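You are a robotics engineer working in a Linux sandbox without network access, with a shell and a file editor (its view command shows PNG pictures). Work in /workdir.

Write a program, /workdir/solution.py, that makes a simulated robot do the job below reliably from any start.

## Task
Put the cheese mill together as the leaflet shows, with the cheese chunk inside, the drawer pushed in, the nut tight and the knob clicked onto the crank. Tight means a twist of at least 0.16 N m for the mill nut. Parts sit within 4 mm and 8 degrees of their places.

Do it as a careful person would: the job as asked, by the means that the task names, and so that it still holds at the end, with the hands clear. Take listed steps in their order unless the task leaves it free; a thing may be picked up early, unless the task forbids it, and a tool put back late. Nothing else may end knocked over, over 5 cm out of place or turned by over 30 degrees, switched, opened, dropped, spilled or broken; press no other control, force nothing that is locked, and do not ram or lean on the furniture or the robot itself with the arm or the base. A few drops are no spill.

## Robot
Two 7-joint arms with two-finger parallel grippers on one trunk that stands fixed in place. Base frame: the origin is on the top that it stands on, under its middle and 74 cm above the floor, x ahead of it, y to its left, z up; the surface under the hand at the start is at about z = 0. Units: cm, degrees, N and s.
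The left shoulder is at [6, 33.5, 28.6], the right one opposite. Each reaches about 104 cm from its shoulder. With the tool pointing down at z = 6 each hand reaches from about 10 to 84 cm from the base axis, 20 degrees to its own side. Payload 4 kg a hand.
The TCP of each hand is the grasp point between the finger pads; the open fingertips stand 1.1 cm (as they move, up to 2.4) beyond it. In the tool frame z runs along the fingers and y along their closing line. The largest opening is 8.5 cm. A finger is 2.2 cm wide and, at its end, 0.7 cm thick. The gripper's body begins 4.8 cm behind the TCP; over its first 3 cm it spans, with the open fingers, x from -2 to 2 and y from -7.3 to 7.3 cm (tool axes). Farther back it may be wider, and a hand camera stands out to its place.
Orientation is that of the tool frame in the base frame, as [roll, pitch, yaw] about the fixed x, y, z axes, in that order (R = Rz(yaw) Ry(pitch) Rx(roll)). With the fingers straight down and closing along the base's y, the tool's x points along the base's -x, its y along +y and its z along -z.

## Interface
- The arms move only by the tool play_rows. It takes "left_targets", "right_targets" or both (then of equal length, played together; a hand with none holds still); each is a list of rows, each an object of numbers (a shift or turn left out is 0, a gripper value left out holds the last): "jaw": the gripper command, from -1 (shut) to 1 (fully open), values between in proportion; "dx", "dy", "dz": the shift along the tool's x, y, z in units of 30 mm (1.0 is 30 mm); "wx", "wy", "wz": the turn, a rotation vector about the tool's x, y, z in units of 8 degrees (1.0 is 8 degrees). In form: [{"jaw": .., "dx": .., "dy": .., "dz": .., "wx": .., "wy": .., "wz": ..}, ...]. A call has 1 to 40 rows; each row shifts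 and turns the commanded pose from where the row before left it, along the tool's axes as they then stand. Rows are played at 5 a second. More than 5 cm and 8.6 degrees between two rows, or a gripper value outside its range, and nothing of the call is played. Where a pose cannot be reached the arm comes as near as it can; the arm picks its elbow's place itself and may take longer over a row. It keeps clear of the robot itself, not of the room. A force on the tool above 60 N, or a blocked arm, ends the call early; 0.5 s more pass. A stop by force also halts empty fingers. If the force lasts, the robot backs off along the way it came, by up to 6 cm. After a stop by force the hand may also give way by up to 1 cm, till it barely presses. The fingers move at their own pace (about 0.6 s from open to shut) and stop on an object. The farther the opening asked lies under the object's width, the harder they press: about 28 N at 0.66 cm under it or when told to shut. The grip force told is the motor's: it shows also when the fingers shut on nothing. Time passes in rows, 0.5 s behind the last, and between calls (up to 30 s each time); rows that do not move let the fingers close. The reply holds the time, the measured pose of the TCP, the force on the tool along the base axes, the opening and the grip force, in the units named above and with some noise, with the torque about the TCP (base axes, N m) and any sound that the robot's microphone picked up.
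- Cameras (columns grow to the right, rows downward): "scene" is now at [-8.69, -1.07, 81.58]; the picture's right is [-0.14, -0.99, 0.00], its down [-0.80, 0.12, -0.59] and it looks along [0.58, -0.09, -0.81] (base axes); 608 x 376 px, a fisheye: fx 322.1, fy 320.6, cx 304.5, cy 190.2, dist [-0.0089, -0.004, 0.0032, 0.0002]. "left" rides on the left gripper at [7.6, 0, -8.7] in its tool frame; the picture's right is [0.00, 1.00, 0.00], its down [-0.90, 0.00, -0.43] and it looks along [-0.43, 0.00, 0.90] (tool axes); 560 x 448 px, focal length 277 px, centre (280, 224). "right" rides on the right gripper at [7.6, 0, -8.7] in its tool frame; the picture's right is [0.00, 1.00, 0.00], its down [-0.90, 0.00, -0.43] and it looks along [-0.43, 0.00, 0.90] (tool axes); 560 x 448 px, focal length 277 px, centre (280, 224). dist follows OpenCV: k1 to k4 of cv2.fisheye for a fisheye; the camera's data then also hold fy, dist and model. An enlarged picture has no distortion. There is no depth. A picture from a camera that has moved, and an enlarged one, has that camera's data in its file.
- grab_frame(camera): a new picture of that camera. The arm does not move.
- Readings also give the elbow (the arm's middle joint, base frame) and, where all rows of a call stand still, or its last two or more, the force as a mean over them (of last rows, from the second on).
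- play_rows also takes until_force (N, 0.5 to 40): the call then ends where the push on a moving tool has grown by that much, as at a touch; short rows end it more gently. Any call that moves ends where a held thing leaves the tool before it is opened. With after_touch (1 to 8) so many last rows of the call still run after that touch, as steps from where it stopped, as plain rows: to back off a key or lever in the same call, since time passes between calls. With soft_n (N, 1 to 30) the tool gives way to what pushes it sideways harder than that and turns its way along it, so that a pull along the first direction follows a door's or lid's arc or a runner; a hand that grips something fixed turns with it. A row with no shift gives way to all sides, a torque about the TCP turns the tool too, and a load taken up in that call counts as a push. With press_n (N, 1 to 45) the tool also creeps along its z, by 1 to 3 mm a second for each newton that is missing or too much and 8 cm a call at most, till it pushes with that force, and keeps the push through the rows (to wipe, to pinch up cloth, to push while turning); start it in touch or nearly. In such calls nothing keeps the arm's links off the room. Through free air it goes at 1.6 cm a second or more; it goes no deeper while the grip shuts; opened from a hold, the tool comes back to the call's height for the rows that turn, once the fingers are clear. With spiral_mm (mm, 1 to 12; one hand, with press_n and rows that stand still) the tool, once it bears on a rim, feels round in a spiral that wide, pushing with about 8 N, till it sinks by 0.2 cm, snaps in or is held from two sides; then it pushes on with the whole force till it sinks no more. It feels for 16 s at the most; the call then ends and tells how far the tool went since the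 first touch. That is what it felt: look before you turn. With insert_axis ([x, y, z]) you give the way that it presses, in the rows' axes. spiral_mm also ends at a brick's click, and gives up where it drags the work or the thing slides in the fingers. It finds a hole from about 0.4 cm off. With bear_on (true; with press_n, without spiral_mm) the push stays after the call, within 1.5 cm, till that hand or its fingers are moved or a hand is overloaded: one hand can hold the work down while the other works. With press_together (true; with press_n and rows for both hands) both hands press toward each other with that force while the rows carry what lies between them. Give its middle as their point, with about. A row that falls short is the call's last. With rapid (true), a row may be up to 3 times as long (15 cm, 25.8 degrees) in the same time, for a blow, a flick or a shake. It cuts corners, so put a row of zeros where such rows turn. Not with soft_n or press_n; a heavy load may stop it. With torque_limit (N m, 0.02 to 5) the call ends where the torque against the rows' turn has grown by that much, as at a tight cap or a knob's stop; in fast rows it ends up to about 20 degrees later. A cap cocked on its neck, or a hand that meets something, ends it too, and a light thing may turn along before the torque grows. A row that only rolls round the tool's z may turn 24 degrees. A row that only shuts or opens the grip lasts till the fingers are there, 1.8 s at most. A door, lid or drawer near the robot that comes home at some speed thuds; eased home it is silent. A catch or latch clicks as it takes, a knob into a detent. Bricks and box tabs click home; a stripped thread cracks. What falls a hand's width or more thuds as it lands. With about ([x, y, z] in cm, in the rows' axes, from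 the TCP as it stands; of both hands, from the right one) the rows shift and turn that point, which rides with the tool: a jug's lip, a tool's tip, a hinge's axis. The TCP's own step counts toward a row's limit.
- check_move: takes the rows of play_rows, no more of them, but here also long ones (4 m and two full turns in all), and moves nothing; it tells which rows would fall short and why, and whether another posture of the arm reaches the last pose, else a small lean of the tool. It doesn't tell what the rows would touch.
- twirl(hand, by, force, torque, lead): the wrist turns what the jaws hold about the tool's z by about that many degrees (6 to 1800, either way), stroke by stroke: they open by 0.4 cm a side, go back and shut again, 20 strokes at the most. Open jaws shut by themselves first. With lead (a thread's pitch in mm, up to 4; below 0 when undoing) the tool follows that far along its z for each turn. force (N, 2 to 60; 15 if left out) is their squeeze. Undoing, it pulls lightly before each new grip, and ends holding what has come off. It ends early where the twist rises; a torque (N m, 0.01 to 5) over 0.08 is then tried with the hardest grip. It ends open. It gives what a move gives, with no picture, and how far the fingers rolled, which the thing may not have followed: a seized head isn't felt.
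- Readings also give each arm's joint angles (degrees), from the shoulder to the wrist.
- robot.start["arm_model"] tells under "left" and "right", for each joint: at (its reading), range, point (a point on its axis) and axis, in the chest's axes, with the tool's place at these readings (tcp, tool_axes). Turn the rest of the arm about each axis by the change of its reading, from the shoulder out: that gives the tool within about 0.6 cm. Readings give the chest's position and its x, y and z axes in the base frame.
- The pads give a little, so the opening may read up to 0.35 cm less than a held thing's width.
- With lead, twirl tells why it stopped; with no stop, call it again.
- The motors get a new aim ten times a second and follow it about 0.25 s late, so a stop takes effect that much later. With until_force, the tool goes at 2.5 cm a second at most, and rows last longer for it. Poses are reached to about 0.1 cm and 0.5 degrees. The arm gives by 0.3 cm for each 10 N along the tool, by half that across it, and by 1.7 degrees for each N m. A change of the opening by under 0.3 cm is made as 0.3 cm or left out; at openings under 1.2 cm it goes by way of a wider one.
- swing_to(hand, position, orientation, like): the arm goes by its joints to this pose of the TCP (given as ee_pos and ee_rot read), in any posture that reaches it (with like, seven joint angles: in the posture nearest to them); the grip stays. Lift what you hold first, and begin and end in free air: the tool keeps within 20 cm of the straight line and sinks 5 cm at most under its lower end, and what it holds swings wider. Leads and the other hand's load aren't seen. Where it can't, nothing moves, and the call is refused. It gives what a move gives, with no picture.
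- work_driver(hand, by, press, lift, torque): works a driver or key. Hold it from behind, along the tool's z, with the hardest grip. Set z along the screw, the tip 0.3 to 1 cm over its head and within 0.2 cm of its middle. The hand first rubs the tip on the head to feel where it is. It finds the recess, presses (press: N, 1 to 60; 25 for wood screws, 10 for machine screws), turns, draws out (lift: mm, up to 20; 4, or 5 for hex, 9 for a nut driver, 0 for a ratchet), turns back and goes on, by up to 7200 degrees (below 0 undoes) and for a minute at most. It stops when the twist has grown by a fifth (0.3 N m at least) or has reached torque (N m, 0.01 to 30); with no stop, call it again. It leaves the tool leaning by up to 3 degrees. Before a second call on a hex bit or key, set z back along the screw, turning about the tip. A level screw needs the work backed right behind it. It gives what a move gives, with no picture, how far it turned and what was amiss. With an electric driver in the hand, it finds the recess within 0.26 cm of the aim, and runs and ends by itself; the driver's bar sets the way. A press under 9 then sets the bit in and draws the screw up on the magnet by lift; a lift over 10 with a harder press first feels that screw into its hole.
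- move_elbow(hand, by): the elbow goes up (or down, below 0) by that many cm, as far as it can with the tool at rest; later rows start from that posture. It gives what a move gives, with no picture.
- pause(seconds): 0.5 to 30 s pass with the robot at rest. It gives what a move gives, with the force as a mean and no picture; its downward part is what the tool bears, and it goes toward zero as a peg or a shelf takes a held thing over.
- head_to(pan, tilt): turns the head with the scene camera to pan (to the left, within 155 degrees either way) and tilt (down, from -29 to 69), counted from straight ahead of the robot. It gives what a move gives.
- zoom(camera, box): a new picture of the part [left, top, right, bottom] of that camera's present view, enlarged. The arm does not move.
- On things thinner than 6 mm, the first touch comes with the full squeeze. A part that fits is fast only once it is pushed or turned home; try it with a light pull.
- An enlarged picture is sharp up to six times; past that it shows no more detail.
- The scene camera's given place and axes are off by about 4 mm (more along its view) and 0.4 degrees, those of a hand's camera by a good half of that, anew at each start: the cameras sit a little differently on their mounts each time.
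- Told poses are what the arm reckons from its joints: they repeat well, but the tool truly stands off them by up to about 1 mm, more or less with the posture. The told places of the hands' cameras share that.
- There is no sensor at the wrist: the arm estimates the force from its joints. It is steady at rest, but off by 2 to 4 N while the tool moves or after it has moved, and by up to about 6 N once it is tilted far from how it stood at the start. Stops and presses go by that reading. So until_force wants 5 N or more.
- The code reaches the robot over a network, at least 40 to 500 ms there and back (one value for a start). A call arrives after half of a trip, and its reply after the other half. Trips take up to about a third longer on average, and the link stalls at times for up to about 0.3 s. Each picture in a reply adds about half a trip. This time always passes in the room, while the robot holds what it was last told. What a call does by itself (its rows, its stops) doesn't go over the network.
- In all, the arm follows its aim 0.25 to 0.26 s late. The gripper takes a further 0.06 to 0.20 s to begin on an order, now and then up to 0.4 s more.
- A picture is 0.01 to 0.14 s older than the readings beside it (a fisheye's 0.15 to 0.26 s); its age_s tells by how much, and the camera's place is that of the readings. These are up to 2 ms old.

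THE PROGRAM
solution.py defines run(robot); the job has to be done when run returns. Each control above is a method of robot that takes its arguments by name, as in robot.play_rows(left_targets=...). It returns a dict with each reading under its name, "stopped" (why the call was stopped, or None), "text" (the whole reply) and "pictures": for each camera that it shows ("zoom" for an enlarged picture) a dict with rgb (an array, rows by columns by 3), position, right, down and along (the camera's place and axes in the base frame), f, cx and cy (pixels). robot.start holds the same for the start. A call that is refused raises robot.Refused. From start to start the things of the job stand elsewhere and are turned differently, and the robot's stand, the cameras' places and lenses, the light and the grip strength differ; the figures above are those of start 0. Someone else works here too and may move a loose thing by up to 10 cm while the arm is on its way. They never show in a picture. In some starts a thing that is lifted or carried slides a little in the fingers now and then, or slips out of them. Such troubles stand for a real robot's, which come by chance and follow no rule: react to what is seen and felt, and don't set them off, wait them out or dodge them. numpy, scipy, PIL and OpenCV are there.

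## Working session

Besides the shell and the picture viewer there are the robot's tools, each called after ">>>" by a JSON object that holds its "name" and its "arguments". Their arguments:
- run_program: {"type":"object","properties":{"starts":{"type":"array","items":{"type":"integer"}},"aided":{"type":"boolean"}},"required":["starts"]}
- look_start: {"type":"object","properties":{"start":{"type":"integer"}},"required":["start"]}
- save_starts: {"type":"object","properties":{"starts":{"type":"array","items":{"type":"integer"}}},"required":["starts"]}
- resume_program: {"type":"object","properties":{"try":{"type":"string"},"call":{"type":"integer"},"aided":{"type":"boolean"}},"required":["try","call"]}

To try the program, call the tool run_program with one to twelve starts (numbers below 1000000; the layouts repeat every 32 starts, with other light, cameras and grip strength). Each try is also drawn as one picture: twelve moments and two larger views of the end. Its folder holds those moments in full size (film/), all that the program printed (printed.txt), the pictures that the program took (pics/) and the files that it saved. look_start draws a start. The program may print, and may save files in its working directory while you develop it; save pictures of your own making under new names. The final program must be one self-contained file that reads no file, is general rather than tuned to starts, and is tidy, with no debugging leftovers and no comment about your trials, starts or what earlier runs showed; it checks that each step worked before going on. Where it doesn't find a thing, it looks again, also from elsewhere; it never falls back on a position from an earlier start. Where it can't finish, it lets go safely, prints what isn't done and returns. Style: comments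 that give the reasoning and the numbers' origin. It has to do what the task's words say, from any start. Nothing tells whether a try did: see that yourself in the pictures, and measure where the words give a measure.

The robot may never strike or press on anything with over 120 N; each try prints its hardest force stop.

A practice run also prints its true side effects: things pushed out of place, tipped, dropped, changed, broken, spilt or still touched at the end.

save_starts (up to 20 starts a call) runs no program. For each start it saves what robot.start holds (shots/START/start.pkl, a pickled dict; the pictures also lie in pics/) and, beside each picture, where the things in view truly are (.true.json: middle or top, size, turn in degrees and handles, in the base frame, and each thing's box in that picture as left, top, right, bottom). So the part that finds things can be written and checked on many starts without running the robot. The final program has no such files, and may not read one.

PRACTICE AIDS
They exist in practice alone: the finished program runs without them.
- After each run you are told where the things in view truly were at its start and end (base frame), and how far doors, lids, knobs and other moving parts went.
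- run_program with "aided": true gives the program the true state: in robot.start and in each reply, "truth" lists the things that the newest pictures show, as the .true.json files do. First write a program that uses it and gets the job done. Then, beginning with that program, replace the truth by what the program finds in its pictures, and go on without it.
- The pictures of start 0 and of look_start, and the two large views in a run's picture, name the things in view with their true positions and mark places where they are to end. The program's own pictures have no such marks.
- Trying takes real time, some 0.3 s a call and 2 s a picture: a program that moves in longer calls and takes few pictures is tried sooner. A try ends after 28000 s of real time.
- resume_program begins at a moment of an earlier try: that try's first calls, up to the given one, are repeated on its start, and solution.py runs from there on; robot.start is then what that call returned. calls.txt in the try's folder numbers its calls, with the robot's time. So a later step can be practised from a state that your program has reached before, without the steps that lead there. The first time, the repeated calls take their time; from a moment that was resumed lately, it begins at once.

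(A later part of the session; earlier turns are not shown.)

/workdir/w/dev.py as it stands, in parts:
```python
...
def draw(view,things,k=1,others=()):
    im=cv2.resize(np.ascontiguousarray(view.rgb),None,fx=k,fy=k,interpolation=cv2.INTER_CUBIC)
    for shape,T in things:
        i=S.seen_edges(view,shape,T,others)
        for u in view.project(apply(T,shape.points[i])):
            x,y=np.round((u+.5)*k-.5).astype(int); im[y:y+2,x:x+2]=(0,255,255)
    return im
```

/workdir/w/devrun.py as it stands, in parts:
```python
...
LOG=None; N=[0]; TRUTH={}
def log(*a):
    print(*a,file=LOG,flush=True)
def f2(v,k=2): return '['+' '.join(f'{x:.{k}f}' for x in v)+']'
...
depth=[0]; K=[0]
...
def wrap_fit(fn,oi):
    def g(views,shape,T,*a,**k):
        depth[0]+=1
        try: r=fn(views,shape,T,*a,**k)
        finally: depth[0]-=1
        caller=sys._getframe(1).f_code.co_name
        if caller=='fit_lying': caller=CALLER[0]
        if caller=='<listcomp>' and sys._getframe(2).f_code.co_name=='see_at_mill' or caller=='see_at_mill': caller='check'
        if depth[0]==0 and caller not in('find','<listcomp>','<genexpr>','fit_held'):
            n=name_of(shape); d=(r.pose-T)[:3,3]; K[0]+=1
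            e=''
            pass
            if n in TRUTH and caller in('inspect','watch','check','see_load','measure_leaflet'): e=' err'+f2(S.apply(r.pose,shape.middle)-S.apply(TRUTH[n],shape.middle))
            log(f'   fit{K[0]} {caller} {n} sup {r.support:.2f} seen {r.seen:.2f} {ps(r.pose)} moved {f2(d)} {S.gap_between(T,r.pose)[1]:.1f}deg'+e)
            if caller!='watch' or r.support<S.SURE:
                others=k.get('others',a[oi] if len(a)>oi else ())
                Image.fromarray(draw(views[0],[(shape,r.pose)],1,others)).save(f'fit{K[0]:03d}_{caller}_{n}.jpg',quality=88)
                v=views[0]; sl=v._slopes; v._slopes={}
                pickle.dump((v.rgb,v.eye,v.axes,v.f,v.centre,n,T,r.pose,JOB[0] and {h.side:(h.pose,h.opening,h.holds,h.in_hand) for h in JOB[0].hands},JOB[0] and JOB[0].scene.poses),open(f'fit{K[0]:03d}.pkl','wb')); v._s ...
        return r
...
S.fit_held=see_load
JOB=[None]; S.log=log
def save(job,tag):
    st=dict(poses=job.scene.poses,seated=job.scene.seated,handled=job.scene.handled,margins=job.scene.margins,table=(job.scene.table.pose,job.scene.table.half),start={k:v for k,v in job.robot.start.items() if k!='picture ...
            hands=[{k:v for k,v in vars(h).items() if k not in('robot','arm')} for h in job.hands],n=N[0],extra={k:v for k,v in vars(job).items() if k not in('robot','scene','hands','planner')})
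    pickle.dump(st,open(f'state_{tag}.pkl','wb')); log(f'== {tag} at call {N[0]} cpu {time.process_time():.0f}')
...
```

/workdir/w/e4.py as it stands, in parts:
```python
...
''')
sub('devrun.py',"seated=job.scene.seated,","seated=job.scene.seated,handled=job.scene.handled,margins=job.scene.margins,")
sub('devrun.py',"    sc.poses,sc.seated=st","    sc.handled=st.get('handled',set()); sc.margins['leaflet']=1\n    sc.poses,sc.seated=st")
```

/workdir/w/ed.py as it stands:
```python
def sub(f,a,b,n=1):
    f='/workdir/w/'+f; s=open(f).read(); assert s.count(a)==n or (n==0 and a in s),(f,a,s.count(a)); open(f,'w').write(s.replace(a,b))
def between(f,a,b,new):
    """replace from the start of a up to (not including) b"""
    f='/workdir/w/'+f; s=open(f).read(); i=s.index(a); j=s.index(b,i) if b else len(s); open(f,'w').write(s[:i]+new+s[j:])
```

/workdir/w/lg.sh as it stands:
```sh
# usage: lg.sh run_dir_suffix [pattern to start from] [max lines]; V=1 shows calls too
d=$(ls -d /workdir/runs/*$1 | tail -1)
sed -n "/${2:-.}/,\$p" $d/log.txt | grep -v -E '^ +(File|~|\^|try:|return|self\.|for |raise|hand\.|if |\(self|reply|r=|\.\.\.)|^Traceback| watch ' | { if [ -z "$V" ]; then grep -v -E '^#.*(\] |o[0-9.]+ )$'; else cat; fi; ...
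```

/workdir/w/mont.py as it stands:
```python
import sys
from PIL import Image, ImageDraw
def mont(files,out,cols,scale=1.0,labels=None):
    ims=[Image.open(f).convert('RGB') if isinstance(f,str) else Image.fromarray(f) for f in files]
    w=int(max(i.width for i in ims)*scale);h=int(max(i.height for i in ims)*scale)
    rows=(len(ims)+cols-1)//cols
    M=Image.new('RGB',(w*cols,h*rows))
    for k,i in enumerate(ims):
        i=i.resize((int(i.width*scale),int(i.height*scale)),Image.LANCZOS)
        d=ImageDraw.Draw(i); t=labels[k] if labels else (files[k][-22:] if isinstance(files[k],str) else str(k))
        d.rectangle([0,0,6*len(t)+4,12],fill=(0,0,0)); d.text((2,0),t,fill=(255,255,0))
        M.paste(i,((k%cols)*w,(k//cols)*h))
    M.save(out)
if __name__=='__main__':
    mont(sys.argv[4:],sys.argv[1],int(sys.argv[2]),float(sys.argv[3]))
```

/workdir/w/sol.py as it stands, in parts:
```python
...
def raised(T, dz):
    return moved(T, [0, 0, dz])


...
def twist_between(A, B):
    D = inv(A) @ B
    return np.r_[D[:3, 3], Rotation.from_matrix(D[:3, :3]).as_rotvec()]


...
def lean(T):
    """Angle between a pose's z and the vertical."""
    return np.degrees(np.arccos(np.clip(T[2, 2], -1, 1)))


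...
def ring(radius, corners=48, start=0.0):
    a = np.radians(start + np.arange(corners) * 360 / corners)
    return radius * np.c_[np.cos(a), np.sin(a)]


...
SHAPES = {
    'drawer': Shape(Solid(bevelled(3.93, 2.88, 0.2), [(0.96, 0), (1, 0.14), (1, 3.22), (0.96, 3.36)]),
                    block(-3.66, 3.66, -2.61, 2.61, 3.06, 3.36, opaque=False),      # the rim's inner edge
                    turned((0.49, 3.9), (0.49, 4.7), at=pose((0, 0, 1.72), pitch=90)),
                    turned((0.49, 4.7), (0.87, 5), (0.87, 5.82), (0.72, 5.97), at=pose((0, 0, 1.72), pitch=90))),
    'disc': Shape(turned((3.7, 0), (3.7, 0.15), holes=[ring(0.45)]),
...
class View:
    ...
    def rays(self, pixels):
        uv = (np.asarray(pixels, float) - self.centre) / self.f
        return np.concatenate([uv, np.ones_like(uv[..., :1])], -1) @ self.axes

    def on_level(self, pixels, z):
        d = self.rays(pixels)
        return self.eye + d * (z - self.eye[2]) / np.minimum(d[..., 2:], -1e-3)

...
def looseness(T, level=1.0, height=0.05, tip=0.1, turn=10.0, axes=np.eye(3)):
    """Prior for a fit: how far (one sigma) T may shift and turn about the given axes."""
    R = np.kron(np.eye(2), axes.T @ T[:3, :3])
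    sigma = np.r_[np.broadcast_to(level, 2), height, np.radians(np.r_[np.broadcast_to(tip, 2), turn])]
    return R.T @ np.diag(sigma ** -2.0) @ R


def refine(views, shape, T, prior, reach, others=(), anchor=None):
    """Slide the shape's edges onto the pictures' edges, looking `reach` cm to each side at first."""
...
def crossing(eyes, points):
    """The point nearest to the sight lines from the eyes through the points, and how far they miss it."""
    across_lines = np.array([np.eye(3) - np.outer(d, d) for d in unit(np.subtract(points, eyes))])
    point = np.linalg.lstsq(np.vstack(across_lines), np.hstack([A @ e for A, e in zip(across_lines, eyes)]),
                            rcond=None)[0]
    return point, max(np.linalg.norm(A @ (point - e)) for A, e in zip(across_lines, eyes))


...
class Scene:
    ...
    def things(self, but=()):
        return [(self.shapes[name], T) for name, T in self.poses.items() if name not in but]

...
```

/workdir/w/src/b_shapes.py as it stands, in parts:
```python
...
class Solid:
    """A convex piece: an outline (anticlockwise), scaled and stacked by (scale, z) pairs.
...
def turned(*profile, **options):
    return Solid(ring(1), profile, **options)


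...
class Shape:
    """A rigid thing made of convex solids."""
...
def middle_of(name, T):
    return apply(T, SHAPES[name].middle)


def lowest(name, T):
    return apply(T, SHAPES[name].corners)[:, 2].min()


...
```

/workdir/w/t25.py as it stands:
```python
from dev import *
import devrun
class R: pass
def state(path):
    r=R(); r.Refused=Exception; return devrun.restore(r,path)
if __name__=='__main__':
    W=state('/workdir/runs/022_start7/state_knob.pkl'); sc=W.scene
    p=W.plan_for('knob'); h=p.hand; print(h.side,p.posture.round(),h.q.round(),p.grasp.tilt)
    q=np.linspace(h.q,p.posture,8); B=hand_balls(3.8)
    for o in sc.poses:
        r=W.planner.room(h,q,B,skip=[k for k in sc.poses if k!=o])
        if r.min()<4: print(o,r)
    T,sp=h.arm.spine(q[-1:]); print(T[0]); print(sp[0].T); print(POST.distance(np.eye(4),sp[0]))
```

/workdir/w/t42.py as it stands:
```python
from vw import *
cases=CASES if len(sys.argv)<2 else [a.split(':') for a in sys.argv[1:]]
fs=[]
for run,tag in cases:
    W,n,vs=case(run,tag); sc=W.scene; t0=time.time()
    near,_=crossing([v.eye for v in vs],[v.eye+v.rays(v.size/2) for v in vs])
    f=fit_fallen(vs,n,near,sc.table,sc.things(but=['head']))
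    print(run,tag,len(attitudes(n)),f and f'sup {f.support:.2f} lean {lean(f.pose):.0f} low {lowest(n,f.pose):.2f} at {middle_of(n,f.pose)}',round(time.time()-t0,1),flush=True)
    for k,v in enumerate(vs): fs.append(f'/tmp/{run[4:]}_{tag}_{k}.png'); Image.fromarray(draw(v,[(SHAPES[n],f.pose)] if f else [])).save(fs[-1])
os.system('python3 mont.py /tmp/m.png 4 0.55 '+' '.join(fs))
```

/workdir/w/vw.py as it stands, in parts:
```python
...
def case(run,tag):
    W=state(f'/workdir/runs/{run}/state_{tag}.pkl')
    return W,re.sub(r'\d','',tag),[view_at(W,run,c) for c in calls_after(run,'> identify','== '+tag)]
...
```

```bash
cd /workdir/w; rm -f fit*.jpg fit*.pkl; cat > e6.py <<'E'
from ed import *
sub('devrun.py',"if depth[0]==0 and caller not in('find',","if LOG and depth[0]==0 and caller not in('fit_fallen','find',")
sub('devrun.py',"JOB=[None];","""_ff=S.fit_fallen; I=[0]
def fit_fallen(views,name,near,table,others):
    r=_ff(views,name,near,table,others)
    if LOG:
        I[0]+=1
        log(f'   ident{I[0]} {name}',r and f'sup {r.support:.2f} lean {S.lean(r.pose):.0f} low {S.lowest(name,r.pose):.2f} {f2(S.middle_of(name,r.pose))}','true',name in TRUTH and f2(S.middle_of(name,TRUTH[name])))
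        for v in views: v._slopes={}
        pickle.dump((views,name,near,table,others,TRUTH.get(name)),open(f'ident{I[0]:02d}.pkl','wb'))
        Image.fromarray(np.hstack([draw(v,[(S.SHAPES[name],r.pose)] if r else []) for v in views])).save(f'ident{I[0]:02d}.jpg')
    return r
S.fit_fallen=fit_fallen
JOB=[None];""")
E
python3 e6.py; OMP_NUM_THREADS=1 python3 t42.py | tail -8
```

```text
027_start2 4plate 376 sup 0.72 lean 10 low -0.08 at [38.16 10.49  3.71] 7.0
027_start18 3plate 376 sup 0.26 lean 111 low 0.00 at [76.67 -0.83  2.  ] 6.8
027_start14 11lid 142 sup 0.90 lean 10 low -0.03 at [15.86 -8.79  1.83] 6.1
027_start2 6crank 2184 sup 0.70 lean 90 low -0.07 at [ 13.52 -17.91   1.06] 16.8
027_start6 3disc 142 sup 0.88 lean 34 low -0.18 at [29.91 20.9   2.52] 5.2
027_start6 7crank 2184 sup 0.27 lean 112 low 0.28 at [ 66.12 -25.2    4.38] 16.3
```

View /tmp/m.png

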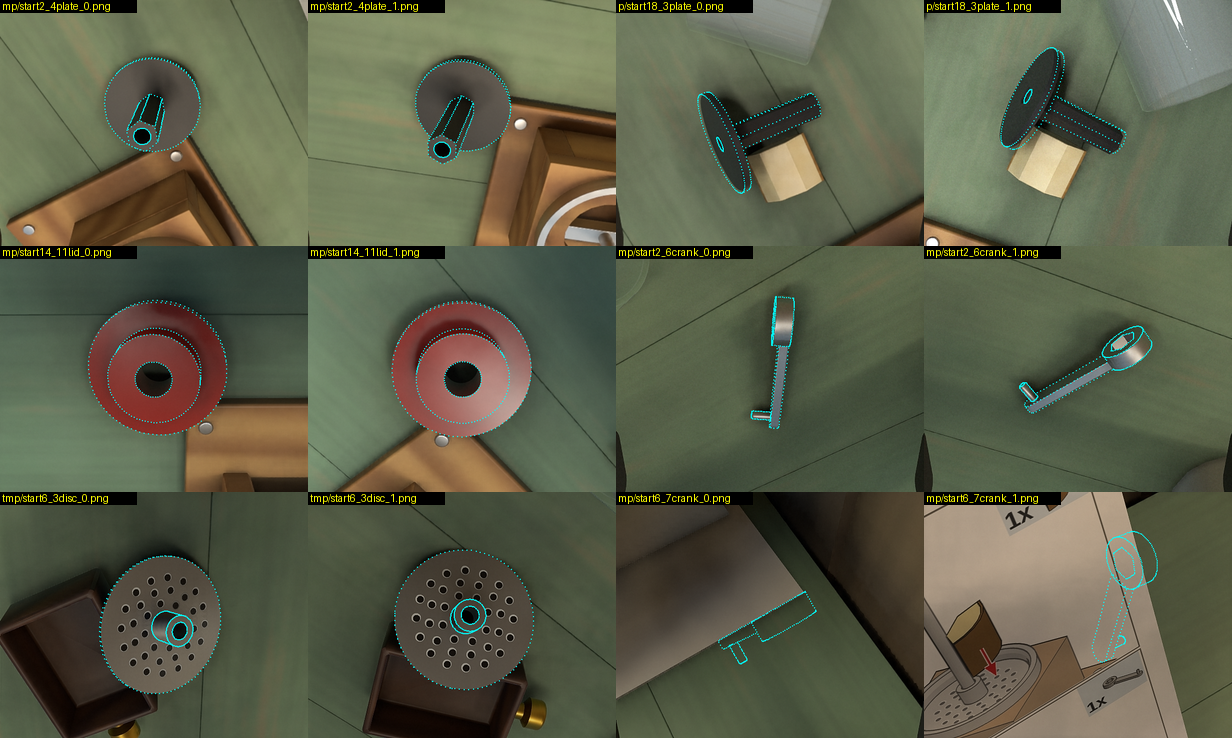

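```bash
cd /workdir/w; cat > t43.py <<'E'
from vw import *
W,n,vs=case('027_start18','3plate'); sc=W.scene; O=sc.things(but=['head'])
near,_=crossing([v.eye for v in vs],[v.eye+v.rays(v.size/2) for v in vs])
f=fit_fallen(vs,n,near,sc.table,O); fs=[]
for k,v in enumerate(vs):
    g=refine([v],SHAPES[n],f.pose,looseness(f.pose,level=.2,height=.2,tip=2,turn=2),.3,O); print(g.support,(g.pose-f.pose)[:3,3],v.eye)
    fs.append(f'/tmp/p{k}.png'); Image.fromarray(draw(v,[(SHAPES[n],g.pose)],2)[150:750,200:900]).save(fs[-1])
os.system('python3 mont.py /tmp/m.png 2 1 '+' '.join(fs))
E
OMP_NUM_THREADS=1 python3 t43.py | tail
```

```text
0.5526045352099128 [ 0.06 -0.06 -0.1 ] [78.92 -2.27 28.88]
0.4041026759670367 [0.06 0.06 0.01] [78.97 -0.18 28.41]
```

View /tmp/m.png

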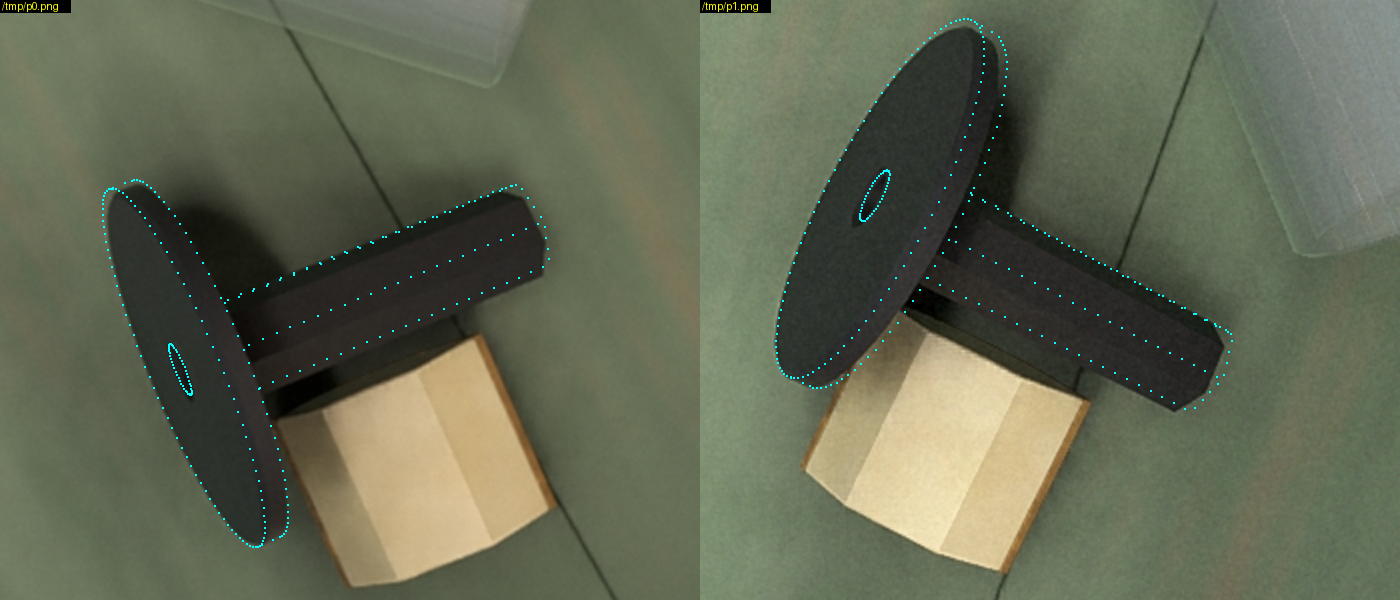

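```bash
cd /workdir/w; cat >> t43.py <<'E'
for v in vs:
    for dz in (0,-.4,-.8):
        U=raised(f.pose,dz); g=refine([v],SHAPES[n],U,looseness(U,level=.5,height=.5,tip=3,turn=3),.3,O); print(dz,round(g.support,2),round(lowest(n,g.pose),2),round(lean(g.pose)),end=' | ')
    print()
for h in W.hands: print(twist_between(CAMERA,h.mount@CAMERA))
for r,b in((3.15,0),(3.1,0),(3.05,0),(3.0,0)):
    S2=Shape(turned((r,0),(r,.4),holes=[ring(.45)]),Solid(ring(.866,6,30),[(1,.4),(1,6.6)],holes=[ring(.45)]))
    print(r,end=': ')
    for run,tag in(('027_start18','3plate'),('027_start18','2plate'),('027_start2','4plate'),('027_start6','4plate'),('027_start14','5plate')):
        W,n,vs=case(run,tag); sc=W.scene; O=sc.things(but=['head'])
        near,_=crossing([v.eye for v in vs],[v.eye+v.rays(v.size/2) for v in vs]) 
        key=(run,tag); C=globals().setdefault('C',{})
        if key not in C: C[key]=fit_fallen(vs,n,vs[0].on_level(vs[0].size/2,3),sc.table,O).pose
        U=C[key]; g=refine(vs,S2,U,looseness(U,level=.5,height=.3,tip=3,turn=10),.3,O); print(f'{g.support:.2f}/{lowest(n,g.pose):.2f}',end=' ')
    print()
E
OMP_NUM_THREADS=1 python3 t43.py | tail -8
```

```text
0 0.57 -0.18 109 | -0.4 0.56 -0.3 110 | -0.8 0.56 -0.37 110 | 
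0 0.54 -0.17 110 | -0.4 0.48 -0.46 113 | -0.8 0.48 -0.57 113 | 
[ 0.01 -0.1  -0.07 -0.   -0.   -0.  ]
[ 0.11 -0.05  0.47 -0.    0.    0.  ]
3.15: 0.37/0.11 0.95/-0.08 0.88/-0.08 0.94/0.02 0.95/-0.05 
3.1: 0.35/0.13 0.84/-0.06 0.78/-0.01 0.87/0.06 0.85/-0.02 
3.05: 0.34/-0.09 0.68/-0.07 0.54/-0.04 0.70/-0.04 0.62/-0.04 
3.0: 0.35/-0.13 0.60/-0.09 0.47/-0.10 0.56/0.02 0.57/-0.06 
```

```bash
cd /workdir; V=1 W=200 sh w/lg.sh 027_start14 '== 11lid' 400 | grep -B8 -m1 'no free way'; tail -3 runs/027_start14/calls.txt; grep -m3 -A3 'REFUSED' runs/027_start{14,2}/log.txt | cut -c1-330
```

```text
#442 t834 r jaw1.00  [37.19 -26.31 68.64] [171.9 -54.3 12.5] F[-1 -1 0] o8.51 
#443 t836 r jaw1.00  [37.19 -26.31 68.64] [171.9 -54.3 12.5] F[-1 -1 0] o8.51 
#444 t838 r jaw1.00  [37.19 -26.31 68.64] [171.9 -54.3 12.5] F[-1 -1 0] o8.51 
#445 t840 r jaw1.00  [37.19 -26.31 68.64] [171.9 -54.3 12.5] F[-1 -1 0] o8.51 
#446 t841 r jaw1.00  [37.19 -26.31 68.64] [171.9 -54.3 12.5] F[-1 -1 0] o8.51 
#447 t843 r jaw1.00  [37.19 -26.31 68.64] [171.9 -54.3 12.5] F[-1 -1 0] o8.51 
#448 t845 r jaw1.00  [37.19 -26.31 68.64] [171.9 -54.3 12.5] F[-1 -1 0] o8.51 
#449 t846 r jaw1.00  [37.19 -26.31 68.64] [171.9 -54.3 12.5] F[-1 -1 0] o8.51 
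!! Trouble in search_for : there is no free way for the left arm
579 1151.5 s play_rows
580 1154.3 s play_rows
581 1157.2 s play_rows
runs/027_start2/log.txt:#438 swing_to REFUSED it found no way there; nothing moved
runs/027_start2/log.txt-#439 t857 l jaw1.00  [37.20 26.29 68.69] [-171.9 -54.3 -12.4] F[2 1 0] o8.48 
runs/027_start2/log.txt-#440 t862 l swing_to  [55.57 -10.24 27.26] [179.9 -44.9 0.0] F[1 1 2] o8.48 q[78 36 35 84 25 38 -70] 
runs/027_start2/log.txt-#442 t863 r jaw1.00  [37.26 -26.33 68.69] [171.9 -54.1 12.4] F[1 -1 2] o8.53 
```

```bash
cd /workdir && wc -l w/src/*.py
```

```text
   109 w/src/a_head.py
   217 w/src/b_shapes.py
   186 w/src/c_view.py
   191 w/src/d_find.py
   138 w/src/e_arm.py
   307 w/src/f_plan.py
   151 w/src/g_hand.py
   290 w/src/h_survey.py
   447 w/src/i_job.py
  2036 total
```

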